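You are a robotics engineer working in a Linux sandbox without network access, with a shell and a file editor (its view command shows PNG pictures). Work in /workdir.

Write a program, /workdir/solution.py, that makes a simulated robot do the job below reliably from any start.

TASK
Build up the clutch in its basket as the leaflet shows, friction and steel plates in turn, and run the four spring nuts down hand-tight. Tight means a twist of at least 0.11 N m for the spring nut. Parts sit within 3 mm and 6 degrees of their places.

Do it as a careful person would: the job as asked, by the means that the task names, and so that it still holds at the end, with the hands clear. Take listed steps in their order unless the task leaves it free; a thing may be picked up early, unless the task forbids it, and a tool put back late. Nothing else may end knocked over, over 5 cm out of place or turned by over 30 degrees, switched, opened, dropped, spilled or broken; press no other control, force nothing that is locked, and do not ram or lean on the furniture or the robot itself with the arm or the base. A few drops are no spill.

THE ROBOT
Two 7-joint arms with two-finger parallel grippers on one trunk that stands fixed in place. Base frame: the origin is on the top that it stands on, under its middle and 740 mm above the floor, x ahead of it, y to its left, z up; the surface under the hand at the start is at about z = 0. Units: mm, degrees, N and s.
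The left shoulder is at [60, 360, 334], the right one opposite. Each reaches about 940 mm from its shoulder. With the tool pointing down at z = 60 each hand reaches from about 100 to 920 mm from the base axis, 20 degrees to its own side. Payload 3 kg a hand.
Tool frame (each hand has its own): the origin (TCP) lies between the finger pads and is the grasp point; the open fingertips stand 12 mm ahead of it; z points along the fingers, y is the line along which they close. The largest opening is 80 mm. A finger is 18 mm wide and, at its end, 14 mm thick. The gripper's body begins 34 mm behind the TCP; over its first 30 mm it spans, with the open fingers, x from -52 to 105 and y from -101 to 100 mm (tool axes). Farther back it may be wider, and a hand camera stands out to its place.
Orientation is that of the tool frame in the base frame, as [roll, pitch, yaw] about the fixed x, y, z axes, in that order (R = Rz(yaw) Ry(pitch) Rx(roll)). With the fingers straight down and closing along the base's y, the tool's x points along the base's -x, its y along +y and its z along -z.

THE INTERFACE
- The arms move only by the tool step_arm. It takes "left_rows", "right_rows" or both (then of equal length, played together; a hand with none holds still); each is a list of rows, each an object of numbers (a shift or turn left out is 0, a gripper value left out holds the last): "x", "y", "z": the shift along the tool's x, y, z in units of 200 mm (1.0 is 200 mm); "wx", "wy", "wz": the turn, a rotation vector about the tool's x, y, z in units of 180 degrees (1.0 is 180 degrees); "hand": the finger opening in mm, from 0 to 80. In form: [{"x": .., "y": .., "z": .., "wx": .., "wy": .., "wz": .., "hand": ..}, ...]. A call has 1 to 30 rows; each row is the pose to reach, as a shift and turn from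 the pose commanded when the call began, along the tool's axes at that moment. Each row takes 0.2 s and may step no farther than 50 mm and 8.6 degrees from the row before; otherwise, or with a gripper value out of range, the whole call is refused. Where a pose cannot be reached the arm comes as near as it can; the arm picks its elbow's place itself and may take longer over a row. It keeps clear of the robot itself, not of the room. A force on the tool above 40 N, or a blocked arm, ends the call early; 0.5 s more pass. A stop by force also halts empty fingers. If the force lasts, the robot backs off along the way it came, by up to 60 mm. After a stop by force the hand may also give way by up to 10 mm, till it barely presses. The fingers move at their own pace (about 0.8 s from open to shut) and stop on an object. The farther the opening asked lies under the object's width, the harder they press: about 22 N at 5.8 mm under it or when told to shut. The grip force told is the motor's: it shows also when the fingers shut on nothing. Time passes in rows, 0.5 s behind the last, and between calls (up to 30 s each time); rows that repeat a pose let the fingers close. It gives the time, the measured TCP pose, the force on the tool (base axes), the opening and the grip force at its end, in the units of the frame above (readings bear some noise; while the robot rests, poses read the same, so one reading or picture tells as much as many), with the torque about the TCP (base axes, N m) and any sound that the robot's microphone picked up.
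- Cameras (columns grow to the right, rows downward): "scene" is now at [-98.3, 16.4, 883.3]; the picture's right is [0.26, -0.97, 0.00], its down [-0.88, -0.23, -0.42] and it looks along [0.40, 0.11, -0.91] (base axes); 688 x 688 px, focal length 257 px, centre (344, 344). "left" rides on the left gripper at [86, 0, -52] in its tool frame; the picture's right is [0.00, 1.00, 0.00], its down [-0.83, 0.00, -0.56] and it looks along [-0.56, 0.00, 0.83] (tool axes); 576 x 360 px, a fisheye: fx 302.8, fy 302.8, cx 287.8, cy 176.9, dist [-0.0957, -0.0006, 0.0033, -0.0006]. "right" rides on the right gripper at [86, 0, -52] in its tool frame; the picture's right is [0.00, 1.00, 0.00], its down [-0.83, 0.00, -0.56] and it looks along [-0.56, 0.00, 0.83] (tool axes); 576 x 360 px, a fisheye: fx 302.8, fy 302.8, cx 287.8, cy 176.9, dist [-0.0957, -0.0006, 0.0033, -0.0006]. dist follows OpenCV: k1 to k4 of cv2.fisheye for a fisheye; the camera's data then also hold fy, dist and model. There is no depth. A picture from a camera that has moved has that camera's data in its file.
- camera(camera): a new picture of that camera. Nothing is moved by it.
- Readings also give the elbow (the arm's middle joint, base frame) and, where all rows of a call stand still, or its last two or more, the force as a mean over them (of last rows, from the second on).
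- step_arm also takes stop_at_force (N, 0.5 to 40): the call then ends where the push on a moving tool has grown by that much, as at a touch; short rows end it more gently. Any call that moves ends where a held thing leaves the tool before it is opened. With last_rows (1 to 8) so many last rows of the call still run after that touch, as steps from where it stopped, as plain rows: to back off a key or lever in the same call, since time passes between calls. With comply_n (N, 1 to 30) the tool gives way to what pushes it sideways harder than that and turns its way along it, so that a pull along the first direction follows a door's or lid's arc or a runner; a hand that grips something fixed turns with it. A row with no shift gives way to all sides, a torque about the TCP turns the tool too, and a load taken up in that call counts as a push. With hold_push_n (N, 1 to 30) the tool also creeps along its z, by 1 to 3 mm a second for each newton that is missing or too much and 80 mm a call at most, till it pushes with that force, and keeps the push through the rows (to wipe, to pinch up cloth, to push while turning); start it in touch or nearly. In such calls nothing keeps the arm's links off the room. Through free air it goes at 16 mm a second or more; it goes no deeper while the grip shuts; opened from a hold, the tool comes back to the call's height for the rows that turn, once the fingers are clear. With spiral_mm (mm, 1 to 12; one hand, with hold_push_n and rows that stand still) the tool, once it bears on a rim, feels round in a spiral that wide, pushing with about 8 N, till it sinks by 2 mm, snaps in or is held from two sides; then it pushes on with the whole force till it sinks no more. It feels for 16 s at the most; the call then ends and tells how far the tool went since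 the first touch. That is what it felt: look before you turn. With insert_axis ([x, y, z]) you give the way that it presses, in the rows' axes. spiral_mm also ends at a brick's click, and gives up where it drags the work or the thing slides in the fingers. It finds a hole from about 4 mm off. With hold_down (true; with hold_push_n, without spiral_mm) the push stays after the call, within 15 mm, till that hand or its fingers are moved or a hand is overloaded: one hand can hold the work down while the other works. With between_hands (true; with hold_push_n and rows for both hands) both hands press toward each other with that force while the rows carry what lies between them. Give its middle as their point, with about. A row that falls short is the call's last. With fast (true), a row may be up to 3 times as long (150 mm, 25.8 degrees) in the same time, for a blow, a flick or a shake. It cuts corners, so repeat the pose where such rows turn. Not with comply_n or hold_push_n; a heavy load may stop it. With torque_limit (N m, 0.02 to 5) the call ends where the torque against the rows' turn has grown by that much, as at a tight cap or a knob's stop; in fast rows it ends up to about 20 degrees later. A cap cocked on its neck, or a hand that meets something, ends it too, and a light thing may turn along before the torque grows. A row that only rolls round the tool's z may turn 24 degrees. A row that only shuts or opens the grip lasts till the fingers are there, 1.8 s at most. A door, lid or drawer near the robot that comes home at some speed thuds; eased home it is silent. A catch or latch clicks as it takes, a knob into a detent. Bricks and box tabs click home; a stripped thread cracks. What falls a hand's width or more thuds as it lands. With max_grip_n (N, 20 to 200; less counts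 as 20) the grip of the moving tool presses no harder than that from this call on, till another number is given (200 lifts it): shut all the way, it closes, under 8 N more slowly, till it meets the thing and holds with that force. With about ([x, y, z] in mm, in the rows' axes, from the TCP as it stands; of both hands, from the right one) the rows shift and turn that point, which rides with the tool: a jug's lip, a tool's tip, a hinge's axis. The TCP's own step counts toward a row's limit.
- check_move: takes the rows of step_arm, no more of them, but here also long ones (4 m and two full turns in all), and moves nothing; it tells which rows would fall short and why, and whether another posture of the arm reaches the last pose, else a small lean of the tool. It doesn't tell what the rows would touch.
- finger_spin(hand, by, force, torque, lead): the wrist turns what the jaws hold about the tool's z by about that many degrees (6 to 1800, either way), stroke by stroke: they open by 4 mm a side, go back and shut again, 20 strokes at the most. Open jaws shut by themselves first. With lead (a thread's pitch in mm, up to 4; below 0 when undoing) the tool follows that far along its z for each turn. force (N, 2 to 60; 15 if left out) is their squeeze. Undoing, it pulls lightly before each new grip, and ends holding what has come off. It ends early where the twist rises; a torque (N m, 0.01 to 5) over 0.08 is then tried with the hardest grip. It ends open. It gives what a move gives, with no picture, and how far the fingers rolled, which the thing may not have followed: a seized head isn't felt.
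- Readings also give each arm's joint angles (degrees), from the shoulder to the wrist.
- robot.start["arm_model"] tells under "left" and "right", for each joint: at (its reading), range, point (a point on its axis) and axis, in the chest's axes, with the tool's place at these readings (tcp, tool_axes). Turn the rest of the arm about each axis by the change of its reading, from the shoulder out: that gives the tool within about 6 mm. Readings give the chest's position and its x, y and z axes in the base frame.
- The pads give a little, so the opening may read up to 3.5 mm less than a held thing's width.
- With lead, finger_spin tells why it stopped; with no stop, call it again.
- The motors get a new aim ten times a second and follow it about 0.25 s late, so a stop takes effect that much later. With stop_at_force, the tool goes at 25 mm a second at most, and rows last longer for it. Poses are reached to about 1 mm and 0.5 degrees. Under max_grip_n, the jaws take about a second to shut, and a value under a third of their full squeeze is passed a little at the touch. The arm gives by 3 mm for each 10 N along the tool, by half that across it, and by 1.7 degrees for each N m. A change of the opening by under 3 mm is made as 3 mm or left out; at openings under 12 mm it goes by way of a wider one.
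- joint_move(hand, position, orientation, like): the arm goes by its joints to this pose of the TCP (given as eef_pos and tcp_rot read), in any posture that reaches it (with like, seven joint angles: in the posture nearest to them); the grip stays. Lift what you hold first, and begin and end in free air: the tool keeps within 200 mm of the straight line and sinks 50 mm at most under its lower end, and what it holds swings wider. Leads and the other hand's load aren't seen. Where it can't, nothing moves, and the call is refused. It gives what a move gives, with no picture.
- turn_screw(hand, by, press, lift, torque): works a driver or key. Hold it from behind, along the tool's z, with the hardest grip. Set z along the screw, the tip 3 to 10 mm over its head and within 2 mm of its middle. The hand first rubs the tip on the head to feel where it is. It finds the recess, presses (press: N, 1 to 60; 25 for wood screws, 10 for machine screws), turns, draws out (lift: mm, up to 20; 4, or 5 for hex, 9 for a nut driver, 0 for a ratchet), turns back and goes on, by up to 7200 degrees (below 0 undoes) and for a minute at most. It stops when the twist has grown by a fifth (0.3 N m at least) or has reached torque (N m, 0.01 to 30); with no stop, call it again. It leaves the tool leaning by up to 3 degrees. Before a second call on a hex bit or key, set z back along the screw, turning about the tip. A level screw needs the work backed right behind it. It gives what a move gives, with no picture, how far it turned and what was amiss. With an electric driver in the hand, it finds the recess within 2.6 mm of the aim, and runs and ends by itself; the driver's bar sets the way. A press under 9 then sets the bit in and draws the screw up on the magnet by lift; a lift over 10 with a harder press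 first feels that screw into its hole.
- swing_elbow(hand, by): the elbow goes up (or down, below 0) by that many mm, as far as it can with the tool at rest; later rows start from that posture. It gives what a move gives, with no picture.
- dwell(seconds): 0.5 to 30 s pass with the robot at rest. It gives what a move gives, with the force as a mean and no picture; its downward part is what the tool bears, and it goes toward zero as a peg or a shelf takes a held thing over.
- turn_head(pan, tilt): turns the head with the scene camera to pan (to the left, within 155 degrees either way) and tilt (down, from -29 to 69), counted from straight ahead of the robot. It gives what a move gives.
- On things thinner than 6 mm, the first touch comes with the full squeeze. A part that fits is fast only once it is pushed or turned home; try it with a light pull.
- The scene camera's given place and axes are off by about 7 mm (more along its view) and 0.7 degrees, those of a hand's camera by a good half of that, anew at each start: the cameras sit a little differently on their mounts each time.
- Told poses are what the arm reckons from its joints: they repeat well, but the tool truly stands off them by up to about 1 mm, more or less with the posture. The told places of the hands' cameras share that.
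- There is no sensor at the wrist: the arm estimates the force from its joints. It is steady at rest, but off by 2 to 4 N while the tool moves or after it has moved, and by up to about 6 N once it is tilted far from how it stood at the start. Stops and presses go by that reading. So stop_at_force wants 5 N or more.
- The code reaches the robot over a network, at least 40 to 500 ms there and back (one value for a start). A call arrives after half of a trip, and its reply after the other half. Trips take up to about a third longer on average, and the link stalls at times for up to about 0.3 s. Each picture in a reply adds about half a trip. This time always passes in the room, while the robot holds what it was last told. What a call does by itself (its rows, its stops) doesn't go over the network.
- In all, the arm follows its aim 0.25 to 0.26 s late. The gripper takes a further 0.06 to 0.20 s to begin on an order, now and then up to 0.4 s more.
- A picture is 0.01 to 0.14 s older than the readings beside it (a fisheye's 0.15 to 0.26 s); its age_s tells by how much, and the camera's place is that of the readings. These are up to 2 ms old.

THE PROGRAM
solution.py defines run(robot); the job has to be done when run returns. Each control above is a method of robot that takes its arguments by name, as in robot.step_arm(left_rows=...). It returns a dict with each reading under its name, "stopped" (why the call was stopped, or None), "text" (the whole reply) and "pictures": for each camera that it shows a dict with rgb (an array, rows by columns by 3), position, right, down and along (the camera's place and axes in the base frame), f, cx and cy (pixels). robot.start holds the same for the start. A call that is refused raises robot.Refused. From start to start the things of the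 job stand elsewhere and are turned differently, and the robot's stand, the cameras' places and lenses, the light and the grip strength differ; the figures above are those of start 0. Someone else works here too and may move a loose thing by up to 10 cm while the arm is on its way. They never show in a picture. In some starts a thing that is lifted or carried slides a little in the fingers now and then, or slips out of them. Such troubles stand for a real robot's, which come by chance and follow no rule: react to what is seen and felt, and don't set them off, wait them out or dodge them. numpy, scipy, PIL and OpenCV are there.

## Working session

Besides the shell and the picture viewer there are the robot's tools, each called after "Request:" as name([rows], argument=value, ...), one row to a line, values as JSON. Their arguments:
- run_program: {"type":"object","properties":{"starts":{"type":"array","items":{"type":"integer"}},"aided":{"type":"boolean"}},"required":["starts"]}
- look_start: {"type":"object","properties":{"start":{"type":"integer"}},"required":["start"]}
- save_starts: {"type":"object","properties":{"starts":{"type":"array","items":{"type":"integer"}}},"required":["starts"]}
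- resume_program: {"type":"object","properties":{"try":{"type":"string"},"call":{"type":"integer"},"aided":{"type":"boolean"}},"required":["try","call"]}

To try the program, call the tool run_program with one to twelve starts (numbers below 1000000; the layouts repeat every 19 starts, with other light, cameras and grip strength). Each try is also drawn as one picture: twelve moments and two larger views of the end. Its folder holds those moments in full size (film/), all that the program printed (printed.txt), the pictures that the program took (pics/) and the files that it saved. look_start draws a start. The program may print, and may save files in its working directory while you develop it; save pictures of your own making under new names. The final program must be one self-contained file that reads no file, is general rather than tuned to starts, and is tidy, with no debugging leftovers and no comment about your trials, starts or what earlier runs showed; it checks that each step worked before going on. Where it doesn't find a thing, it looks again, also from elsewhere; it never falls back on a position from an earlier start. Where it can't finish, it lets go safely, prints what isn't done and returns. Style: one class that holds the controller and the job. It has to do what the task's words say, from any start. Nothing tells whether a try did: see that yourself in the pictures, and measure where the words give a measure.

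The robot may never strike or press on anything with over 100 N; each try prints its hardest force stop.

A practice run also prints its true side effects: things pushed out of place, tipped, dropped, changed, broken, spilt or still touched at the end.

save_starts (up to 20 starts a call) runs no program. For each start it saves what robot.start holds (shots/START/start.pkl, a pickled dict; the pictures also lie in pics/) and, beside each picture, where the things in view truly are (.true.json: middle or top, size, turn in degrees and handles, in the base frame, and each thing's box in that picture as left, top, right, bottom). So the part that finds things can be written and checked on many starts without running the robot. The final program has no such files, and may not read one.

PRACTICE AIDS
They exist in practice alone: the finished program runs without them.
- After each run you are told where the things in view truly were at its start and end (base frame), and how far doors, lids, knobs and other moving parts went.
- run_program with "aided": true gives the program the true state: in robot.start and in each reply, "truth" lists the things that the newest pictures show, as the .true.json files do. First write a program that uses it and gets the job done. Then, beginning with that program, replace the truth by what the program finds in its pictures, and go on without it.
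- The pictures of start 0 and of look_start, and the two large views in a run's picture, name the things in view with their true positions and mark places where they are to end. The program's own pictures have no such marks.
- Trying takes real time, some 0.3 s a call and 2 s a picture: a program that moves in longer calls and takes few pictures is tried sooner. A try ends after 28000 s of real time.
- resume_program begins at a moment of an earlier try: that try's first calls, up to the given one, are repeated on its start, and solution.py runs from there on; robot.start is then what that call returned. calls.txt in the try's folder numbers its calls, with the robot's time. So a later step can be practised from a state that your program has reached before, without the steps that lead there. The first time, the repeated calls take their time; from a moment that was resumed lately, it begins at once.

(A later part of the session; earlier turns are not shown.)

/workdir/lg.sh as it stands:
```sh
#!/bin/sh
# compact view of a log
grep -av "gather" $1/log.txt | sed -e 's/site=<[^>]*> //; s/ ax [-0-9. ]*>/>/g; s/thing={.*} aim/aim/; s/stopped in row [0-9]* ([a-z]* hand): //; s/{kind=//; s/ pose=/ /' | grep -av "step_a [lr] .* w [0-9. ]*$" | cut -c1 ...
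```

```bash
cd /workdir; cat src/f_work.py | tail -n +331; cat src/c_pictures.py
```

```text
                return True
        return False

    def sits(self, view, step):
        """Whether the picture shows the step's part in its place; if so, books it as fitted."""
        seat = self.seat(step, self.seen_site[view.hand] @ self.support(step).pose)
        seen = self.sight_assembly(view, step.kind, seat, (0.8, 0.8, 1.5, 1.5, 1.5, 2))
        there, seat = inverse(self.seen_site[view.hand]) @ seen.pose, self.seat(step, self.support(step).pose)
        high, least = there[2, 3] - seat[2, 3], -1.1 if PARTS[step.kind].radius > 55 else -2
        if seen.share < 0.27 or apart(there, seat) > 2.5 or lean(there) > 4.5 or not least < high < 1.8:
            return False
        self.fitted.append(Record(kind=step.kind, pose=pose(*there[:2, 3], seat[2, 3], rz=heading(there))))
        return True

    def perched(self, view, step):
        """The step's part, if the picture shows it caught above its place (a nut: anywhere on its stud)."""
        part, site, least = PARTS[step.kind], self.seen_site[view.hand], -2 if step.kind == 'nut' else 1.5
        seat = self.seat(step, site @ self.support(step).pose)
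        heights = np.arange(least, step.entry + 4 - step.foot, 2)
        tries = sorted((match(view, part, seat @ way, 6, heights) for way in ways(step.kind) if lean(way) < 1),
                       key=lambda found: -found[0])
        others = [(PARTS[t.kind], site @ t.pose) for t in self.fitted]
        share, T = max((refine(view, part, T, (1.5, 1.5, 2, 5, 5, 4), 4, others) for _, T in tries[:3]),
                       key=lambda found: found[0])
        high = T[2, 3] - seat[2, 3]
        return Record(kind=step.kind, pose=T, share=share, high=high) if share > 0.3 and high > least else None

    def settle(self, hand, step, goal):
        """Lays the open fingertips on a caught plate and twists it to and fro till it drops."""
        top = nudged(goal, 0, 0, step.foot + PARTS[step.kind].height + TIP - goal[2, 3])
        self.move(hand, nudged(top, 0, 0, 30), opening=80, pace=10, rest=1)
        self.lower(hand, top)
        for turn in (12, -24, 12):
            path = line([self.aim[hand], nudged(self.aim[hand], 0, 0, 0, 0, 0, turn)], 1)
            self.obey(hand, self.robot.step_arm(**self.rows(hand, path + path[-1:] * 3), hold_push_n=6))
        self.move(hand, nudged(top, 0, 0, 30), pace=8)

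    def take_again(self, hand, step, goal, thing, view):
        """Grips a part that is caught above its place as it was held before, tilted with it."""
        part, grip = PARTS[step.kind], GRIPS[step.kind]
        level = pose(*thing.pose[:3, 3], rz=heading(thing.pose))
        twist = wrap(heading(level) + grip.turn - heading(goal), part.period) if part.period and grip.turn else 0
        height = level[2, 3] - part.height / 2 + grip.tips + grip.slack / 2 + TIP
        take = Record(pose=thing.pose @ inverse(level) @ tool(*level[:2, 3], height, heading(goal) + twist),
                      width=grip.width, opening=grip.opening)
        self.move(hand, nudged(take.pose, 0, 0, 20), opening=take.opening, pace=10, rest=1)
        return height - TIP > step.ledge and self.grip(hand, thing, take, view)

    def install(self, hand, step, goal):
        """Fits the load and makes sure of it; a part that is caught on the way in, or has slipped, is helped on."""
        on_thread = False
        for _ in range(4):
            firm = step.kind != 'nut'
            if self.load is not None and (on_thread or self.insert(hand, step, goal)):
                firm = firm or self.tighten(hand)
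                self.let_go(hand, max(135 - self.aim[hand][2, 3], 30))
            if self.load is not None:
                return
            for height, turn in ((135, 0), (150, 35), (150, -35)):
                self.travel(hand, nudged(goal, 0, 0, max(height - goal[2, 3], 30), 0, 0, turn))
                view = self.look(hand)
                if firm and self.sits(view, step):
                    return
                self.notice(view)
                thing = self.perched(view, step)
                if thing is not None:
                    break
            else:
                return
            on_thread = step.kind == 'nut' and thing.high < THREAD_LENGTH + 1.5
            if not self.take_again(hand, step, goal, thing, view) and step.kind in RINGS:
                self.settle(hand, step, goal)
        raise RuntimeError(f'the {step.kind} will not go into its place')

    # ------------------------------------------------------------ the job

    def work_on(self, step):
        """One go at a step: fits its part, or at least brings that nearer."""
        things = self.search(step.kind)
        if not things:
            raise RuntimeError(f'no {step.kind} is to be found')
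        plan = self.plan(things, step)
        if plan is None:
            plan = self.plan([t for t in self.loose if any(0 < apart(t.pose, wanted.pose) < 70 for wanted in things)], None)
        if plan is None:
            raise RuntimeError(f'no {step.kind} can be taken')
        if not self.pick(plan):
            return
        if plan.aim == 'fit':
            self.install(plan.hand, step, plan.goal)
        else:
            self.set_down(plan.hand, plan.goal)
        if self.keeps_hold(plan.hand):
            self.set_down(plan.hand, self.load.pose)
        if self.load is not None:
            raise RuntimeError(f'the {self.load.kind} cannot be put down')

    def build(self):
        if self.site is None:
            self.survey()
        while len(self.fitted) <= len(STEPS):
            done = len(self.fitted)
            for _ in range(16):
                if len(self.fitted) == done:
                    self.work_on(STEPS[done - 1])
            if len(self.fitted) == done:
                raise RuntimeError(f'the {STEPS[done - 1].kind} could not be fitted')

    def run(self):
        try:
            self.build()
            print('The clutch is built up and its nuts are tight.')
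        except (RuntimeError, self.robot.Refused) as trouble:
            print(f'Not finished: {trouble}. Still to fit:', ', '.join(s.kind for s in STEPS[max(len(self.fitted) - 1, 0):]))
        if self.load is not None:
            hand = self.load.hand
            self.lower(hand, nudged(self.aim[hand], 0, 0, TIP - self.aim[hand][2, 3]), pace=4)
            self.let_go(hand)
        for hand in PARKS:
            self.park(hand)


def run(robot):
    ClutchJob(robot).run()
# ---------------------------------------------------------------- pictures

def prepare(picture, camera, opening):
    """A hand camera's picture with its colour slopes, in units of the grain, where the hand is not in the way."""
    view = Record(**picture, told=np.eye(4))
    u, _, vt = np.linalg.svd(np.array([view.right, view.down, view.along], float).T)
    view.told[:3, :3], view.told[:3, 3] = u @ vt, view.position
    height, width = view.rgb.shape[:2]
    column, row = np.meshgrid(np.arange(width) - view.cx, np.arange(height) - view.cy)
    view.valid = np.uint8((np.hypot(column, row) < 0.91 * view.f) & (row < 0.6 * view.f - 0.15 * abs(column)))
    view.valid[[0, 1, -2, -1]] = view.valid[:, [0, 1, -2, -1]] = 0
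    for side in (-1, 1):
        corners = [(x, side * (opening / 2 + y), z) for x in (-10, 10) for y, z in FINGER_PROFILE]
        pixels = project(view, carry(inverse(camera), corners))
        cv2.fillConvexPoly(view.valid, cv2.convexHull(np.int32(pixels)), 0)
    view.smooth = cv2.GaussianBlur(view.rgb.astype(np.float32), (0, 0), 0.7)
    channels = view.smooth @ np.float32([[1, 1, 0.5], [1.5, -1, 0.5], [0.5, 0, -1]])
    dx, dy = (cv2.Scharr(channels, cv2.CV_32F, *order) for order in ((1, 0), (0, 1)))
    grain = np.maximum(np.percentile(np.hypot(dx, dy)[view.valid > 0], 40, axis=0), 16)
    view.dx, view.dy = dx, dy = [np.float32(d / grain * view.valid[..., None]) for d in (dx, dy)]
    doubled = np.stack([np.sum(dx * dx - dy * dy, -1), np.sum(2 * dx * dy, -1)], -1)
    view.grain = cv2.GaussianBlur(doubled / (np.sum(dx * dx + dy * dy, -1, keepdims=True) + 30), (0, 0), 0.8)
    return view


def project(view, points):
    """Pixels of points that are given in the camera's frame."""
    x, y, z = np.moveaxis(points, -1, 0)
    r = np.maximum(np.hypot(x, y), 1e-6)
    angle = np.arctan2(r, z)
    bent = np.where(angle < 1.4, angle * np.polyval([*view.dist[::-1], 1], angle * angle), 9) / r
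    return np.stack([x * bent * view.f + view.cx, y * bent * view.fy + view.cy], -1)


def sample(image, pixels, blend=cv2.INTER_LINEAR):
    """The image's values at any array of pixels."""
    flat = np.float32(pixels).reshape(-1, 2)
    padded = np.zeros((len(flat) // 256 + 1, 256, 2), np.float32)
    padded.reshape(-1, 2)[:len(flat)] = flat
    values = cv2.remap(image, padded, None, blend).reshape(-1, *image.shape[2:])
    return values[:len(flat)].reshape(*pixels.shape[:-1], *image.shape[2:])


def in_sight(view, points, others=()):
    """Which points (camera's frame) lie in the picture and not behind the other (part, pose) pairs."""
    seen = sample(view.valid, project(view, points), cv2.INTER_NEAREST) > 0
    for other, placed in others:
        there = inverse(placed)
        seen[seen] = ~blocked(other, carry(there, points[seen]), there[:3, 3])
    return seen


def pixels_and_normals(view, placed, points, tangents):
    pixels = project(view, carry(placed, points))
    way = project(view, carry(placed, points + 0.1 * tangents)) - pixels
    return pixels, way[:, ::-1] * [1, -1] / np.maximum(np.linalg.norm(way, axis=1, keepdims=True), 1e-9)


def crossings(view, pixels, normals, reach):
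    """The places and strengths of the picture's edges along each normal."""
    steps = np.arange(-reach - 1, reach + 1.1, 0.5)
    line = pixels[:, None] + steps[:, None] * normals[:, None]
    dx, dy, (nx, ny) = sample(view.dx, line), sample(view.dy, line), np.float32(normals.T[..., None, None])
    across, along = np.sum((dx * nx + dy * ny) ** 2, -1), np.sum((dy * nx - dx * ny) ** 2, -1)
    level = gaussian_filter1d(np.sqrt(across), 1.0, axis=1)
    before, here, after = level[:, :-2], level[:, 1:-1], level[:, 2:]
    peak = (here > before) & (here >= after)
    places = steps[1:-1] + 0.25 * (after - before) / np.where(peak, 2 * here - before - after, np.inf)
    strength = np.maximum(across - 2 * along, 0) / (across + along + 12)
    return places, peak * strength[:, 1:-1] * (0.5 + 0.5 * here / (here.max(1, keepdims=True) + 1e-6))


def fit(sights, spread, reach=3.0):
    """Finds the numbers x that lay edges best on pictures.

    sights: (view, part, x -> the part's pose in the camera's frame, solids in the way) for each sight;
    spread: how far each number may be expected from 0; reach: how many pixels the edges may be off at first.
    Gives x and, for each sight, the share of its edges that lie on the picture's.
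    """
    x = np.zeros(len(spread))
    for blurs in ((reach, reach / 1.5, reach / 2.2), (max(reach / 3, 1.0), 0.8), (0.6, 0.6)):
        found = []
        for view, part, placed, others in sights:
            T = placed(x)
            points, tangents = edges(part, inverse(T)[:3, 3])
            seen = in_sight(view, carry(T, points), others)
            points = points[seen]
            pixels, normals = pixels_and_normals(view, T, points, tangents[seen])
            places, strength = crossings(view, pixels, normals, 2.5 * blurs[0])
            slope = np.zeros((len(points), len(x)))
            for i, step in enumerate(np.eye(len(x)) * 0.05):
                moved = placed(x + step)
                if not np.array_equal(moved, T):
                    slope[:, i] = np.sum((project(view, carry(moved, points)) - pixels) * normals, 1) / 0.05
            found.append((slope, places + (slope @ x)[:, None], strength))
        for blur in np.repeat(blurs, 4):
            matrix, vector, shares = np.diag(1 / np.square(spread)), np.zeros(len(x)), []
            for slope, places, strength in found:
                weight = strength * np.exp(-0.5 * ((places - (slope @ x)[:, None]) / blur) ** 2)
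                shares.append(np.minimum(weight.sum(1), 1).sum() / max(len(weight), 20))
                weight /= (weight.sum(1, keepdims=True) + 0.25) * blur ** 2 * 2
                matrix += slope.T @ (slope * weight.sum(1, keepdims=True))
                vector += slope.T @ np.sum(weight * places, 1)
            x = np.linalg.solve(matrix, vector)
    return x, np.array(shares)


def refine(view, part, placed, spread, reach=2.5, others=()):
    """The share of fitting edges and the pose (base frame) of one part that is near a given pose."""
    x, shares = fit([(view, part, lambda x: view.eye @ nudged(placed, *x), [(o, view.eye @ T) for o, T in others])],
                    spread, reach)
    return shares[0], nudged(placed, *x)


def match(view, part, placed, reach, rise=(0,), stride=1.6):
    """Slides the part's edges over the picture, reach mm either way; gives the best score and its pose."""
    T = view.eye @ placed
    points, tangents = edges(part, inverse(T)[:3, 3])
    points, tangents = (a[::len(points) // 130 + 1] for a in (points, tangents))
    nx, ny = pixels_and_normals(view, T, points, tangents)[1].T
    steps = np.linspace(-reach, reach, 2 * int(reach * view.f / np.linalg.norm(T[:3, 3]) / stride) + 3)
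    shifts = np.stack(np.meshgrid(steps, steps, rise), -1).reshape(-1, 3)
    points, grain, scores = np.float32(carry(T, points)), np.c_[nx * nx - ny * ny, 2 * nx * ny], []
    for some in np.array_split(np.float32(shifts @ view.eye[:3, :3].T), len(shifts) // 400 + 1):
        scores.extend(np.mean(np.sum(sample(view.grain, project(view, points + some[:, None])) * grain, -1), 1))
    return max(scores), nudged(placed, *shifts[np.argmax(scores)])


def ground(view, level=15.0, cell=2.0):
    """The picture as a map of a level plane: its points, where it is known, and its tints against the surroundings."""
    camera = inverse(view.eye)
    half = min(1.1 * camera[2, 3] + 130, 400)
    steps = np.arange(-half, half, cell)
    points = np.stack(np.meshgrid(camera[0, 3] + steps, camera[1, 3] + steps, [level]), -1)[:, :, 0]
    pixels = project(view, carry(view.eye, points))
    known = sample(view.valid, pixels, cv2.INTER_NEAREST) > 0
    known &= np.linalg.norm(points - camera[:3, 3], axis=-1) < 2.2 * (camera[2, 3] - level) + 20
    tints = np.log(sample(view.smooth, pixels) + 6) @ np.float32([[1, 0, 0], [-1, -1, 1], [0, 1, 0]])
    tints = np.where(known[..., None], tints - np.median(tints[known], 0), 0)
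    coded = np.uint8(np.clip(tints * [100, 100, 50] + 128, 0, 255))
    near, far = ((cv2.medianBlur(coded, int(span / cell) | 1) - 128.0) / [100, 100, 50] for span in (60, 240))
    return Record(points=points, known=known, cell=cell, fine=tints - near, coarse=tints - far)


def seeds(plane, part, free):
    """The free places of a ground map whose tint suits the part, best first."""
    tint, weights = np.array(part.tint), np.array([1, 1, 0.08])
    contrast = plane.coarse if part.band[1] - part.band[0] > 30 or part.radius > 70 else plane.fine
    amount = contrast @ (tint * weights) / (tint ** 2 @ weights)
    stray = np.sqrt((contrast - amount[..., None] * tint) ** 2 @ weights / (tint ** 2 @ weights))
    likeness = np.float32(np.clip(np.minimum(amount, 1.5) - 0.7 * stray, 0, 1) * (plane.known & free))
    inner, outer = part.band
    steps = np.arange(-(outer // plane.cell) - 6, outer // plane.cell + 7) * plane.cell
    r = np.hypot(*np.meshgrid(steps, steps))
    band, around = (r >= inner) & (r <= outer), (r > outer + 4) & (r < outer + 12) | (r < inner - 6)
    response = cv2.filter2D(likeness, -1, band / band.sum() - around / around.sum(), borderType=cv2.BORDER_CONSTANT)
    peaks = (response == maximum_filter(response, int(outer * 1.5 / plane.cell) | 1)) & (response > 0.12) & free
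    order = np.argsort(-response[peaks])
    return plane.points[peaks][order], response[peaks][order]
```

```bash
cd /workdir; sh lg.sh runs/025_start27 330 | tail -45
```

```text
   #333 check {'left hand would fall short': "row 7, 8, 9, 10 (row 7: the arm would meet the robot's body; short by 119.0 mm and 207.0 degrees; another posture of the arm reaches the last pose)"}
   #334 check {'left hand would fall short': "row 7, 8, 9, 10 (row 7: the arm would meet the robot's body; short by 118.0 mm and 3.0 degrees; another posture of the arm reaches the last pose)"}
   #335 check {'left hand would fall short': 'row 7, 8, 9, 10 (row 7: the arm would meet the other arm; short by 155.0 mm and 20.0 degrees; another posture of the arm reaches the last pose)'}
   #336 check {'left hand would fall short': "row 7, 8, 9 (row 7: the arm would meet the robot's body; short by 40.0 mm and 5.0 degrees; another posture of the arm reaches the last pose)"}
   #337 check {'left hand would fall short': "row 6, 7, 8, 9, 10, 11 (row 6: the arm would meet the robot's body; short by 37.0 mm and 66.0 degrees; another posture of the arm reaches the last pose)"}
   #338 check {'left hand would fall short': "row 7, 8, 9, 10, 11 (row 7: the arm would meet the robot's body; short by 125.0 mm and 220.0 degrees; another posture of the arm reaches the last pose)"}
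   #339 check {'left hand would fall short': "row 7, 8, 9, 10 (row 7: the arm would meet the robot's body; short by 118.0 mm and 4.0 degrees; another posture of the arm reaches the last pose)"}
   #340 check {'left hand would fall short': "row 7, 8, 9, 10 (row 7: the arm would meet the robot's body; short by 87.0 mm and 0.0 degrees; another posture of the arm reaches the last pose)"}
   #341 check {'left hand would fall short': "row 7, 8, 9, 10 (row 7: the arm would meet the robot's body; short by 116.0 mm and 204.0 degrees; another posture of the arm reaches the last pose)"}
   #342 check {'left hand would fall short': 'row 6, 7, 8, 9, 10 (row 6: the arm would meet the other arm; short by 4.0 mm and 1.0 degrees; another posture of the arm reaches the last pose)'}
   #343 check {'left hand would fall short': "row 7, 8, 9, 10 (row 7: the arm would meet the robot's body; short by 115.0 mm and 202.0 degrees; another posture of the arm reaches the last pose)"}
   #344 check {'left hand would fall short': 'row 7, 8, 9, 10, 11 (row 7: the arm would meet the other arm; short by 192.0 mm and 332.0 degrees; another posture of the arm reaches the last pose)'}
   #345 check {'left hand would fall short': "row 7, 8, 9, 10 (row 7: the arm would meet the robot's body; short by 95.0 mm and 2.0 degrees; another posture of the arm reaches the last pose)"}
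   #346 check {'left hand would fall short': "row 6, 7, 8, 9, 10, 11 (row 6: the arm would meet the robot's body; short by 45.0 mm and 82.0 degrees; another posture of the arm reaches the last pose)"}
   #347 check {'left hand would fall short': "row 7, 8, 9, 10 (row 7: the arm would meet the robot's body; short by 117.0 mm and 5.0 degrees; another posture of the arm reaches the last pose)"}
   #348 check {'left hand would fall short': 'row 6, 7, 8, 9, 10 (row 6: the arm would meet the other arm; short by 31.0 mm and 4.0 degrees; another posture of the arm reaches the last pose)'}
   #349 check {'left hand would fall short': 'row 7, 8, 9, 10, 11 (row 7: the arm would meet the other arm; short by 132.0 mm and 3.0 degrees; another posture of the arm reaches the last pose)'}
   #350 check {'left hand would fall short': "row 6, 7, 8, 9, 10, 11 (row 6: the arm would meet the robot's body; short by 46.0 mm and 83.0 degrees; another posture of the arm reaches the last pose)"}
   #351 check {'left hand would fall short': 'row 6, 7, 8, 9, 10 (row 6: the arm would meet the other arm; short by 45.0 mm and 6.0 degrees; another posture of the arm reaches the last pose)'}
   #352 check {'left hand would fall short': 'row 6, 7, 8, 9, 10, 11 (row 6: the arm would meet the other arm; short by 33.0 mm and 5.0 degrees; another posture of the arm reaches the last pose)'}
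   #353 check {'left hand would fall short': 'row 7, 8, 9, 10, 11 (row 7: the arm would meet the other arm; short by 142.0 mm and 3.0 degrees; another posture of the arm reaches the last pose)'}
   #354 check {'left hand would fall short': "row 7, 8, 9, 10 (row 7: the arm would meet the robot's body; short by 87.0 mm and 2.0 degrees; another posture of the arm reaches the last pose)"}
   #355 check {'left hand would fall short': "row 7, 8, 9, 10 (row 7: the arm would meet the robot's body; short by 115.0 mm and 202.0 degrees; another posture of the arm reaches the last pose)"}
   #356 check {'left hand would fall short': "row 6, 7, 8, 9, 10, 11, 12, 13 (row 6: the arm would meet the robot's body; short by 46.0 mm and 83.0 degrees; another posture of the arm reaches the last pose)"}
   #357 check {'left hand would fall short': 'row 6, 7, 8, 9, 10, 11, 12, 13 (row 6: the arm would meet the other arm; short by 45.0 mm and 6.0 degrees; another posture of the arm reaches the last pose)'}
   #358 check {'left hand would fall short': 'row 7, 8, 9, 10 (row 7: the arm would meet the other arm; short by 142.0 mm and 3.0 degrees; another posture of the arm reaches the last pose)'}
   #359 check {'left hand would fall short': "row 6, 7, 8, 9, 10, 11, 12, 13 (row 6: the arm would meet the robot's body; short by 46.0 mm and 84.0 degrees; another posture of the arm reaches the last pose)"}
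   #360 check {'left hand would fall short': 'row 6, 7, 8, 9, 10 (row 6: the arm would meet the other arm; short by 52.0 mm and 7.0 degrees; another posture of the arm reaches the last pose)'}
   #361 check {'left hand would fall short': 'row 7, 8, 9, 10 (row 7: the arm would meet the other arm; short by 145.0 mm and 4.0 degrees; another posture of the arm reaches the last pose)'}
   #362 check {'left hand would fall short': 'row 6, 7, 8, 9, 10 (row 6: the arm would meet the other arm; short by 50.0 mm and 9.0 degrees; another posture of the arm reaches the last pose)'}
   #363 check {'left hand would fall short': "row 7, 8, 9, 10 (row 7: the arm would meet the robot's body; short by 114.0 mm and 200.0 degrees; another posture of the arm reaches the last pose)"}
   #364 check {'left hand would fall short': 'row 6, 7, 8, 9, 10 (row 6: the arm would meet the other arm; short by 61.0 mm and 10.0 degrees; another posture of the arm reaches the last pose)'}
   #365 check {'left hand would fall short': 'row 7, 8, 9, 10 (row 7: the arm would meet the other arm; short by 187.0 mm and 4.0 degrees; another posture of the arm reaches the last pose)'}
   #366 check {'left hand would fall short': 'row 6, 7, 8, 9, 10 (row 6: the arm would meet the other arm; short by 11.0 mm and 0.0 degrees; another posture of the arm reaches the last pose)'}
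   #367 check {'left hand would fall short': "row 7, 8, 9, 10 (row 7: the arm would meet the robot's body; short by 120.0 mm and 5.0 degrees; another posture of the arm reaches the last pose)"}
   #368 check {'right hand would fall short': "row 4, 5, 6, 7 (row 4: the arm would meet the robot's body; short by 55.0 mm and 18.0 degrees; another posture of the arm reaches the last pose)"}
   #369 check {'right hand would fall short': "row 4, 5, 6, 7 (row 4: the arm would meet the robot's body; short by 60.0 mm and 20.0 degrees; another posture of the arm reaches the last pose)"}
   #370 check {'left hand would fall short': "row 7, 8, 9, 10, 11, 14, 15 (row 7: the arm would meet the robot's body; short by 98.0 mm and 4.0 degrees; another posture of the arm reaches the last pose)"}
   #371 check {'left hand would fall short': "row 7, 8, 9, 10 (row 7: the arm would meet the robot's body; short by 120.0 mm and 5.0 degrees; another posture of the arm reaches the last pose)"}
   #372 check {'right hand would fall short': "row 4, 5, 6, 7 (row 4: the arm would meet the robot's body; short by 36.0 mm and 4.0 degrees; another posture of the arm reaches the last pose)"}
   #373 check {'left hand would fall short': "row 7, 8, 9, 10, 11, 15, 16 (row 7: the arm would meet the robot's body; short by 34.0 mm and 1.0 degrees; another posture of the arm reaches the last pose)"}
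   #374 check {'left hand would fall short': "row 7, 8, 9, 10 (row 7: the arm would meet the robot's body; short by 34.0 mm and 1.0 degrees; another posture of the arm reaches the last pose)"}
   #375 check {'left hand would fall short': "row 7, 8, 9, 10 (row 7: the arm would meet the robot's body; short by 95.0 mm and 4.0 degrees; another posture of the arm reaches the last pose)"}
   plan  -> None
END [('thrust washer', [282.0, 130.0, 45.0], -91.0, 0), ('clutch hub', [282.0, 130.0, 76.0], -90.0, 0), ('friction plate', [283.0, 130.0, 56.0], -90.0, 0), ('steel plate', [283.0, 130.0, 54.0], -90.0, 0), ('friction plate', [282.0, 129.0, 52.0], -90.0, 0), ('steel plate', [283.0, 130.0, 58.0], -90.0, 0), ('friction plate', [281.
```

```bash
cd /workdir; cat kin.py; cat u7.py; cat mon.txt | tail -5
```

```text
import numpy as np
from scipy.spatial.transform import Rotation as Rot
def rotm(axis,a):
    x,y,z=axis; K=np.array([[0,-z,y],[z,0,-x],[-y,x,0]]); return np.eye(3)+np.sin(a)*K+(1-np.cos(a))*K@K
class Arm:
    def __init__(s,st,h):
        m=st['arm_model'][h]; c=np.array(st['chest position'])
        s.at=np.array(m['at']); s.rng=np.array(m['range']); s.pt=np.array(m['point'])+c; s.ax=np.array(m['axis']); s.ax/=np.linalg.norm(s.ax,axis=1,keepdims=True)
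        s.tcp=np.array(m['tcp'])+c; u,_,vt=np.linalg.svd(np.array(m['tool_axes']).T); s.R=u@vt
    def fk(s,q):
        R=np.eye(3); t=np.zeros(3); P=[];A=[]
        for i in range(7):
            P.append(R@s.pt[i]+t); A.append(R@s.ax[i])
            Ri=rotm(s.ax[i],np.radians(q[i]-s.at[i])); t=t+R@(s.pt[i]-Ri@s.pt[i]); R=R@Ri
        return R@s.tcp+t,R@s.R,np.array(P),np.array(A)
    def ik(s,p,R,q0,pref,w=np.array([1,.3,1,0,1,.3,.1]),iters=80):
        q=np.array(q0,float)
        for it in range(iters):
            pp,RR,P,A=s.fk(q)
            e=np.r_[(p-pp)/300,Rot.from_matrix(R@RR.T).as_rotvec()]
            J=np.vstack([np.cross(A,pp-P).T/300,A.T])
            Ji=J.T@np.linalg.inv(J@J.T+1e-4*np.eye(6))
            g=np.radians(w*(pref-q))
            g+=np.radians(np.clip(s.rng[:,0]+12-q,0,None)-np.clip(q-s.rng[:,1]+12,0,None))*np.array([8,8,8,20,8,8,8])*.5
            dq=Ji@e+(np.eye(7)-Ji@J)@g*(0.3 if it<iters-10 else 0)
            dq*=min(1,0.3/max(abs(dq).max(),1e-9))
            q=np.clip(q+np.degrees(dq),s.rng[:,0]+2,s.rng[:,1]-2)
        pp,RR,_,_=s.fk(q)
        return q,np.linalg.norm(p-pp)+300*np.linalg.norm(Rot.from_matrix(R@RR.T).as_rotvec())

def angle_about(axis,u,v):
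    u=u-axis*(axis@u); v=v-axis*(axis@v)
    return np.arctan2(axis@np.cross(u,v),u@v)
def two_turns(a1,a2,u,v):
    """angles (t1,t2) with rot(a1,t1) rot(a2,t2) u = v"""
    c=a1@a2; al=(c*(a2@u)-a1@v)/(c*c-1); be=(c*(a1@v)-a2@u)/(c*c-1); n=np.cross(a1,a2)
    g2=(u@u-al*al-be*be-2*al*be*c)/(n@n)
    if g2<0: return []
    out=[]
    for g in (np.sqrt(g2),-np.sqrt(g2)):
        m=al*a1+be*a2+g*n; out.append((angle_about(a1,m,v),angle_about(a2,u,m)))
    return out
def solutions(s,p,R,q7s):
    S,E,W=s.pt[0],s.pt[3],s.pt[4]; out=[]
    for q7 in q7s:
        R7=rotm(s.ax[6],np.radians(q7-s.at[6])); R6=R@s.R.T@R7.T
        w=p+R6@(W-s.pt[6]-R7@(s.tcp-s.pt[6]))
        u,v=W-E,S-E; c=(u@u+v@v-np.sum((w-S)**2))/2/np.linalg.norm(u)/np.linalg.norm(v)
        if abs(c)>1: continue
        t0=angle_about(s.ax[3],u,v); t4=t0-np.sign(t0)*np.arccos(c); R4=rotm(s.ax[3],t4)
        for t5,t6 in two_turns(s.ax[4],s.ax[5],R6.T@(S-w),R4.T@(S-E)+E-W):
            R3=R6@(R4@rotm(s.ax[4],t5)@rotm(s.ax[5],t6)).T
            for t1,t2 in two_turns(s.ax[0],s.ax[1],s.ax[2],R3@s.ax[2]):
                M=(rotm(s.ax[0],t1)@rotm(s.ax[1],t2)).T@R3
                t3=angle_about(s.ax[2],s.ax[3],M@s.ax[3])
                q=s.at+np.degrees([t1,t2,t3,t4,t5,t6,0]); mid=s.rng.mean(1)
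                q=(q-mid+180)%360-180+mid; q[6]=q7
                if np.all(q>s.rng[:,0]) and np.all(q<s.rng[:,1]): out.append(q)
    return out
from u4 import *
# offline planner check on every layout's true places
class R:
    Refused=KeyError
for s in range(19):
    j=job_for(s); j.set_site(pose(232 if s in(7,18) else 282,130,35.2)); j.make_way=lambda h:None; j.can_reach=lambda *a:True
    for n,p,y,t in [a for a in TR[s] if a[0] in PARTS]: j.loose.append(Record(kind=n,pose=pose(*p,rz=y)@pose(ry=t) if not t else pose(*p,rz=0 if p[1]>-295 else 90)@pose(ry=-90),votes=0,range=1,share=1))
    out=[]; t0=time.process_time()
    for st in STEPS:
        th=[t for t in j.loose if t.kind==st.kind]
        if th:
            p=j.plan(th,st)
            if p is None: out.append('NONE '+st.kind+str(th[0].pose[:2,3])); j.forget(th[0])
            else:
                if p.aim!='fit' or p.hand!='right': out.append('%s:%s%s/%d'%(st.kind[:4],p.hand[0],p.aim[0],p.pitch))
                j.forget(p.thing)
        j.fitted.append(Record(kind=st.kind,pose=j.seat(st,j.support(st).pose)))
    print(s,'%.1f'%(time.process_time()-t0),' '.join(out))
11:54:03 325 3659 0.03
11:54:23 325 3659 0.02
11:54:43 342 3642 0.10
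11:55:03 328 3656 0.07
11:55:23 328 3656 0.05
```

```bash
cd /workdir; sh lg.sh runs/025_start27 300 | grep -v "left hand would fall" | awk '/== step 9 /,0' | cut -c1-300 | head -120
```

```text
== step 9 spring call 214 t 426 cpu 23
   park right [ 35.  19.  30. 130. -16.  35. -12.]
   #216 t434 joint_ r [450.3, -449.5, 349.9] F [-2.2, 0.2, -1.0] M [-0.01, 0.04, 0.15] w 42.1 0.0   
   plan  -> {pose=<250.4 -103.5 35.4 yaw -105.2 tilt 0.0> yaw=254.81 pitch=0 width=17.30 opening=31.00 cost=14.01 hand=left aim=fit goal=<301.5 147.9 92.6 yaw -45.1 tilt 0.2>}
   seen view220 spring <250.44 -103.33 20.79 yaw 0.1 lean 0.1> share=0.82 range=139.49}
   new view220 spring <320.48 -57.12 20.70 yaw -0.9 lean 0.2> share=0.73 range=125.10}
   gone view220 spring <306.31 -117.58 20.96 yaw 0.2 lean 0.2> share=0.59 range=264.68}
      truth spring [250.0, -103.0, 21.0] 29.0 0
   lower left -> 0.53
   measure_hold  -> <-1.2 0.3 15.3 yaw -105.2 tilt 0.5>
   pick  -> True
   sight view228 moved [-0.2 -0.5 -0.2 -0.1 -0.3 -0. ] <302.93 146.84 119.76 yaw 59.9 lean 1.0> [0.48 0.58 0.46] site 282.5 129.7 -0.3 -0.2 hub 0.3 0.1 -0.3
      truth spring [302.0, 148.0, 121.0] 89.0 1
   #229 t460 step_a l [300.9, 148.3, 92.8] F [-0.4, 1.4, 0.8] M [-0.19, -0.05, 0.04] w 17.3 32.8  FORCE 
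   lower left -> 1.64
   insert left -> True
   sight view233 moved [-0.1 -0.5 -0.3 -1.5 -1.1 -0. ] <301.17 147.48 77.81 yaw -0.5 lean 1.8> [0.71 0.58 0.46] site 282.6 129.7 -0.3 -0.2 hub 0.3 0.1 -0.4
      truth spring [301.0, 148.0, 78.0] 89.0 0
   sits  -> True
== step 10 spring call 233 t 464 cpu 26
   park left [ 11. -16.  37. 170.  23.  26. -20.]
   #235 t471 joint_ l [400.9, 598.7, 399.6] F [0.9, 1.0, -0.1] M [-0.1, -0.03, -0.02] w 31.3 0.2   
   plan  -> {pose=<320.5 -57.1 35.2 yaw 89.1 tilt 0.0> yaw=89.12 pitch=0 width=17.30 opening=31.00 cost=9.58 hand=right aim=fit goal=<263.6 111.0 92.6 yaw 134.9 tilt 0.2>}
   seen view238 spring <319.67 -56.85 20.65 yaw 0.1 lean 0.2> share=0.68 range=137.95}
      truth spring [320.0, -56.0, 21.0] 105.0 0
   lower right -> -0.12
   measure_hold  -> <-0.2 -0.2 14.6 yaw 89.1 tilt 0.5>
   pick  -> True
   sight view246 moved [-0.5 -0.4  0.2 -0.2 -0.1  0. ] <263.23 111.18 121.07 yaw 46.0 lean 0.8> [0.53 0.58 0.47] site 281.9 129.2 0.2 -0.1 hub 0.3 0.3 -0.5
      truth spring [264.0, 111.0, 122.0] 151.0 0
   #247 t492 step_a r [264.4, 111.3, 92.1] F [-1.4, -0.9, -1.0] M [0.11, 0.05, 0.3] w 17.3 32.9  FORCE 
   lower right -> 2.16
   insert right -> True
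   sight view251 moved [ 0.7 -0.2 -0.6  0.7  1.  -0.1] <264.27 111.05 77.52 yaw -0.7 lean 1.2> [0.74 0.58 0.44] site 281.9 129.3 -0.0 -0.1 hub 0.4 0.3 -0.1
      truth spring [265.0, 111.0, 78.0] 150.0 0
   sits  -> True
== step 11 spring call 251 t 496 cpu 27
   plan  -> {pose=<317.2 -186.7 35.5 yaw 75.7 tilt 0.0> yaw=75.75 pitch=0 width=17.30 opening=31.00 cost=26.42 hand=right aim=fit goal=<263.8 148.0 92.6 yaw 134.9 tilt 0.3>}
   seen view254 spring <317.08 -186.31 20.42 yaw 0.0 lean 0.1> share=0.76 range=137.78}
      truth spring [317.0, -186.0, 21.0] -94.0 0
   lower right -> -0.20
   measure_hold  -> <-0.4 -0.5 14.7 yaw 75.7 tilt 0.2>
   pick  -> True
   sight view262 moved [-0.3 -0.2 -0.1 -0.1 -0.6  0. ] <263.83 148.26 120.72 yaw 59.0 lean 0.6> [0.51 0.59 0.37] site 281.7 129.5 -0.1 -0.1 hub 0.4 0.1 -0.1
      truth spring [265.0, 148.0, 122.0] -35.0 1
   #263 t518 step_a r [264.9, 147.8, 92.2] F [-1.6, -1.0, 0.9] M [0.13, 0.0, 0.12] w 17.3 33.1  FORCE 
   lower right -> 1.83
   insert right -> True
   sight view267 moved [ 0.6 -0.2 -0.5  0.7  0.4 -0.1] <264.34 147.81 77.65 yaw -0.3 lean 0.8> [0.66 0.58 0.39] site 281.6 129.7 -0.1 -0.1 hub 0.5 0.1 -0.2
      truth spring [265.0, 148.0, 78.0] -35.0 0
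   sits  -> True
== step 12 spring call 267 t 522 cpu 28
   park right [ 29.  22.  39. 127. -24.  38. -50.]
   #269 t530 joint_ r [449.9, -449.9, 349.9] F [-0.9, -1.1, -0.2] M [0.18, 0.1, 0.06] w 31.3 0.1   
   #295 check {'right hand would fall short': "row 5, 6 (row 5: the arm would meet the robot's body; short by 29.0 mm and 0.0 degrees; another posture of the arm reaches the last pose)"}
   #299 check {'right hand would fall short': "row 5, 6 (row 5: the arm would meet the robot's body; short by 31.0 mm and 0.0 degrees; another posture of the arm reaches the last pose)"}
   #305 check {'right hand would fall short': "row 5, 6 (row 5: the arm would meet the robot's body; short by 29.0 mm and 0.0 degrees; another posture of the arm reaches the last pose)"}
   #307 check {'right hand would fall short': "row 5, 6 (row 5: the arm would meet the robot's body; short by 31.0 mm and 0.0 degrees; another posture of the arm reaches the last pose)"}
   #312 check {'right hand would fall short': "row 5, 6 (row 5: the arm would meet the robot's body; short by 33.0 mm and 0.0 degrees; another posture of the arm reaches the last pose)"}
   #314 check {'right hand would fall short': "row 4, 5, 6 (row 4: the arm would meet the robot's body; short by 7.0 mm and 1.0 degrees; another posture of the arm reaches the last pose)"}
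   #323 check {'right hand would fall short': "row 4, 5, 6 (row 4: the arm would meet the robot's body; short by 24.0 mm and 3.0 degrees; another posture of the arm reaches the last pose)"}
   #327 check {'right hand would fall short': "row 4, 5, 6 (row 4: the arm would meet the robot's body; short by 7.0 mm and 1.0 degrees; another posture of the arm reaches the last pose)"}
   plan  -> None
   #368 check {'right hand would fall short': "row 4, 5, 6, 7 (row 4: the arm would meet the robot's body; short by 55.0 mm and 18.0 degrees; another posture of the arm reaches the last pose)"}
   #369 check {'right hand would fall short': "row 4, 5, 6, 7 (row 4: the arm would meet the robot's body; short by 60.0 mm and 20.0 degrees; another posture of the arm reaches the last pose)"}
   #372 check {'right hand would fall short': "row 4, 5, 6, 7 (row 4: the arm would meet the robot's body; short by 36.0 mm and 4.0 degrees; another posture of the arm reaches the last pose)"}
   plan  -> None
END [('thrust washer', [282.0, 130.0, 45.0], -91.0, 0), ('clutch hub', [282.0, 130.0, 76.0], -90.0, 0), ('friction plate', [283.0, 130.0, 56.0], -90.0, 0), ('steel plate', [283.0, 130.0, 54.0], -90.0, 0), ('friction plate', [282.0, 129.0, 52.0], -90.0, 0), ('steel plate', [283.0, 130.0, 58.0], -90.0
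```

```bash
cd /workdir; cat all_truth.txt | cut -c1-900 | head -60; sed -n 1,40p u4.py
```

```text
START 0 [542.8, 278.1, 350.0] [545.1, -201.6, 348.9] [14.9, 65.2] [-98.3  16.4 883.3] [0.0, 0.2, 333.9]
    clutch hub [282.0, 323.0, 39.0] [110.0, 110.0, 59.0] 170.0 0 [9.0, 68.0] 
    clutch spring [102.0, -231.0, 12.0] [18.0, 18.0, 24.0] -36.0 0 [0.0, 24.0] 
    clutch spring [105.0, -126.0, 12.0] [18.0, 18.0, 24.0] -68.0 0 [0.0, 24.0] 
    clutch spring [178.0, -234.0, 9.0] [18.0, 18.0, 24.0] 90.0 90 [-2.0, 20.0] 
    clutch spring [203.0, -92.0, 21.0] [18.0, 18.0, 24.0] -116.0 0 [9.0, 33.0] 
    friction plate [460.0, 130.0, 18.0] [127.0, 127.0, 3.0] -90.0 0 [16.0, 19.0] 
    friction plate [460.0, 290.0, 18.0] [127.0, 127.0, 3.0] -90.0 0 [16.0, 19.0] 
    friction plate [460.0, 450.0, 18.0] [127.0, 127.0, 3.0] -90.0 0 [16.0, 19.0] 
    lifter plate [260.0, -5.0, 14.0] [58.0, 58.0, 10.0] -90.0 0 [9.0, 19.0] 
    pressure plate [318.0, 498.0, 17.0] [111.0, 111.0, 16.0] 87.0 0 [9.0, 25.0] 
    push pin [352.0, -55.0, 18.0] [16.0, 16.0, 18.0] -16.0 0 [9.0, 27.0] 
    release bearing [321.0, -99.0, 14.0] [26.0, 26.0, 9.0] -180.0 0 [9.0, 18.0] 
    spring nut [309.0, -243.0, 17.0] [16.0, 16.0, 15.0] -23.0 0 [9.0, 24.0] 
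    steel plate [460.0, -190.0, 17.0] [111.0, 111.0, 2.0] -90.0 0 [16.0, 18.0] 
    steel plate [460.0, -30.0, 17.0] [111.0, 111.0, 2.0] -90.0 0 [16.0, 18.0] 
    thrust washer [340.0, 5.0, 18.0] [38.0, 38.0, 3.0] -90.0 0 [16.0, 19.0] 
START 1 [481.5, 214.0, 320.3] [635.0, -218.7, 314.2] [13.5, 66.4] [-98.1  14.9 878.6] [-0.1, 0.1, 334.0]
    clutch hub [243.0, 290.0, 39.0] [110.0, 110.0, 59.0] 180.0 0 [9.0, 68.0] 
    clutch spring [207.0, -145.0, 21.0] [18.0, 18.0, 24.0] 162.0 0 [9.0, 33.0] 
    clutch spring [269.0, -207.0, 21.0] [18.0, 18.0, 24.0] -47.0 0 [9.0, 33.0] 
    clutch spring [286.0, -305.0, 12.0] [18.0, 18.0, 24.0] 36.0 0 [0.0, 24.0] 
    clutch spring [316.0, -125.0, 21.0] [18.0, 18.0, 24.0] -178.0 0 [9.0, 33.0] 
    friction plate [460.0, 130.0, 18.0] [127.0, 127.0, 3.0] -90.0 0 [16.0, 19.0] 
    friction plate [460.0, 290.0, 18.0] [127.0, 127.0, 3.0] -90.0 0 [16.0, 19.0] 
    friction plate [460.0, 450.0, 18.0] [127.0, 127.0, 3.0] -90.0 0 [16.0, 19.0] 
    lifter plate [260.0, -5.0, 14.0] [58.0, 58.0, 10.0] -90.0 0 [9.0, 19.0] 
    pressure plate [277.0, 512.0, 17.0] [111.0, 111.0, 16.0] 95.0 0 [9.0, 25.0] 
    push pin [367.0, -164.0, 18.0] [16.0, 16.0, 18.0] 18.0 0 [9.0, 27.0] 
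    release bearing [355.0, -105.0, 14.0] [26.0, 26.0, 9.0] -90.0 0 [9.0, 18.0] 
    spring nut [276.0, -163.0, 17.0] [16.0, 16.0, 15.0] -53.0 0 [9.0, 24.0] 
    steel plate [460.0, -190.0, 17.0] [111.0, 111.0, 2.0] -90.0 0 [16.0, 18.0] 
    steel plate [460.0, -30.0, 17.0] [111.0, 111.0, 2.0] -90.0 0 [16.0, 18.0] 
    thrust washer [340.0, 5.0, 18.0] [38.0, 38.0, 3.0] -90.0 0 [16.0, 19.0] 
START 2 [559.7, 264.9, 313.3] [602.8, -254.9, 321.5] [8.5, 68.8] [-101.7    8.7  879.5] [0.0, -0.1, 334.0]
    clutch hub [309.0, 289.0, 39.0] [110.0, 110.0, 59.0] -153.0 0 [9.0, 68.0] 
    clutch spring [129.0, -99.0, 12.0] [18.0, 18.0, 24.0] 153.0 0 [0.0, 24.0] 
    clutch spring [159.0, -178.0, 12.0] [18.0, 18.0, 24.0] -117.0 0 [0.0, 24.0] 
    clutch spring [219.0, -99.0, 21.0] [18.0, 18.0, 24.0] 120.0 0 [9.0, 33.0] 
    clutch spring [280.0, -260.0, 21.0] [18.0, 18.0, 24.0] -47.0 0 [9.0, 33.0] 
    friction plate [460.0, 130.0, 18.0] [127.0, 127.0, 3.0] -90.0 0 [16.0, 19.0] 
    friction plate [460.0, 290.0, 18.0] [127.0, 127.0, 3.0] -90.0 0 [16.0, 19.0] 
    friction plate [460.0, 450.0, 18.0] [127.0, 127.0, 3.0] -90.0 0 [16.0, 19.0] 
    lifter plate [260.0, -5.0, 14.0] [58.0, 58.0, 10.0] -90.0 0 [9.0, 19.0] 
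    pressure plate [258.0, 446.0, 17.0] [111.0, 111.0, 16.0] 85.0 0 [9.0, 25.0] 
    push pin [313.0, -64.0, 18.0] [16.0, 16.0, 18.0] 63.0 0 [9.0, 27.0] 
    release bearing [355.0, -91.0, 14.0] [26.0, 26.0, 9.0] 105.0 0 [9.0, 18.0] 
    spring nut [46.0, -132.0, 8.0] [16.0, 16.0, 15.0] 87.0 0 [0.0, 15.0] 
    steel plate [460.0, -190.0, 17.0] [111.0, 111.0, 2.0] -90.0 0 [16.0, 18.0] 
    steel plate [460.0, -30.0, 17.0] [111.0, 111.0, 2.0] -90.0 0 [16.0, 18.0] 
    thrust washer [340.0, 5.0, 18.0] [38.0, 38.0, 3.0] -90.0 0 [16.0, 19.0] 
START 3 [499.8, 220.5, 284.5] [495.3, -202.1, 288.9] [14.3, 66.0] [-99.2  15.4 882.5] [-0.2, 0.0, 333.9]
    clutch hub [232.0, 284.0, 39.0] [110.0, 110.0, 59.0] 159.0 0 [9.0, 68.0] 
    clutch spring [90.0, -135.0, 12.0] [18.0, 18.0, 24.0] 24.0 0 [0.0, 24.0] 
    clutch spring [173.0, -103.0, 12.0] [18.0, 18.0, 24.0] 105.0 0 [0.0, 24.0] 
    clutch spring [215.0, -216.0, 21.0] [18.0, 18.0, 24.0] 6.0 0 [9.0, 33.0] 
    clutch spring [226.0, -288.0, 21.0] [18.0, 18.0, 24.0] 122.0 0 [9.0, 33.0] 
    friction plate [460.0, 130.0, 18.0] [127.0, 127.0, 3.0] -90.0 0 [16.0, 19.0] 
    friction plate [460.0, 290.0, 18.0] [127.0, 127.0, 3.0] -90.0 0 [16.0, 19.0] 
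    friction plate [460.0, 450.0, 18.0] [127.0, 127.0, 3.0] -90.0 0 [16.0, 19.0] 
from dw import *
def job_for(s):
    st=pickle.load(open(f'shots/{s%19}/start.pkl','rb')); return ClutchJob(Record(start=st))
if __name__=='__main__':
  ims=[]
  for s in map(int,sys.argv[1:]):
    j=job_for(s); R=pics(s,'right',False); L=pics(s,'left',False); t=time.process_time()
    T=j.find_basket(R[2:4]); print(s,'basket',numbers(T),'%.1f'%(time.process_time()-t)); j.set_site(T)
    for h,V in (('right',R[4:]),('left',L[2:])):
        ok=j.solve_mount(h,V); print(h,ok,'%.2f'%abs(numbers(j.mount[h])-MOUNTS[s,h]).max(),end=' ')
    for v in R[:4]+L[:2]+R[4:]+L[2:]:
        v.eye=inverse(v.told@j.mount[v.hand]); j.notice(v)
    print('%.1f s'%(time.process_time()-t))
    for th in j.loose:
        c=[(np.linalg.norm(p-th.pose[:3,3]),p,y) for n,p,y,_ in TR[s] if n==th.kind]; d,p,y=min(c,key=lambda a:a[0]) if c else (999,0,0)
        per=PARTS[th.kind].period
        if (d>3 and th.kind!='nut') or th.share<0.5 or lean(th.pose)>20: print('   %-15s'%th.kind,th.pose[:3,3],'lean %.0f axis %s share %.2f range %.0f'%(lean(th.pose),th.pose[:2,2],th.share,th.range),'err %.1f'%d,('%.1f'%wrap(heading(th.pose)-y,per)) if per else '')
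    print({k:j.missing(k) for k in PARTS if j.missing(k)})
    ims+=[overlay(v,[(PARTS[t.kind],t.pose) for t in j.loose],800,whole=True) for v in R[:2]]
  sheet(ims,2)
```

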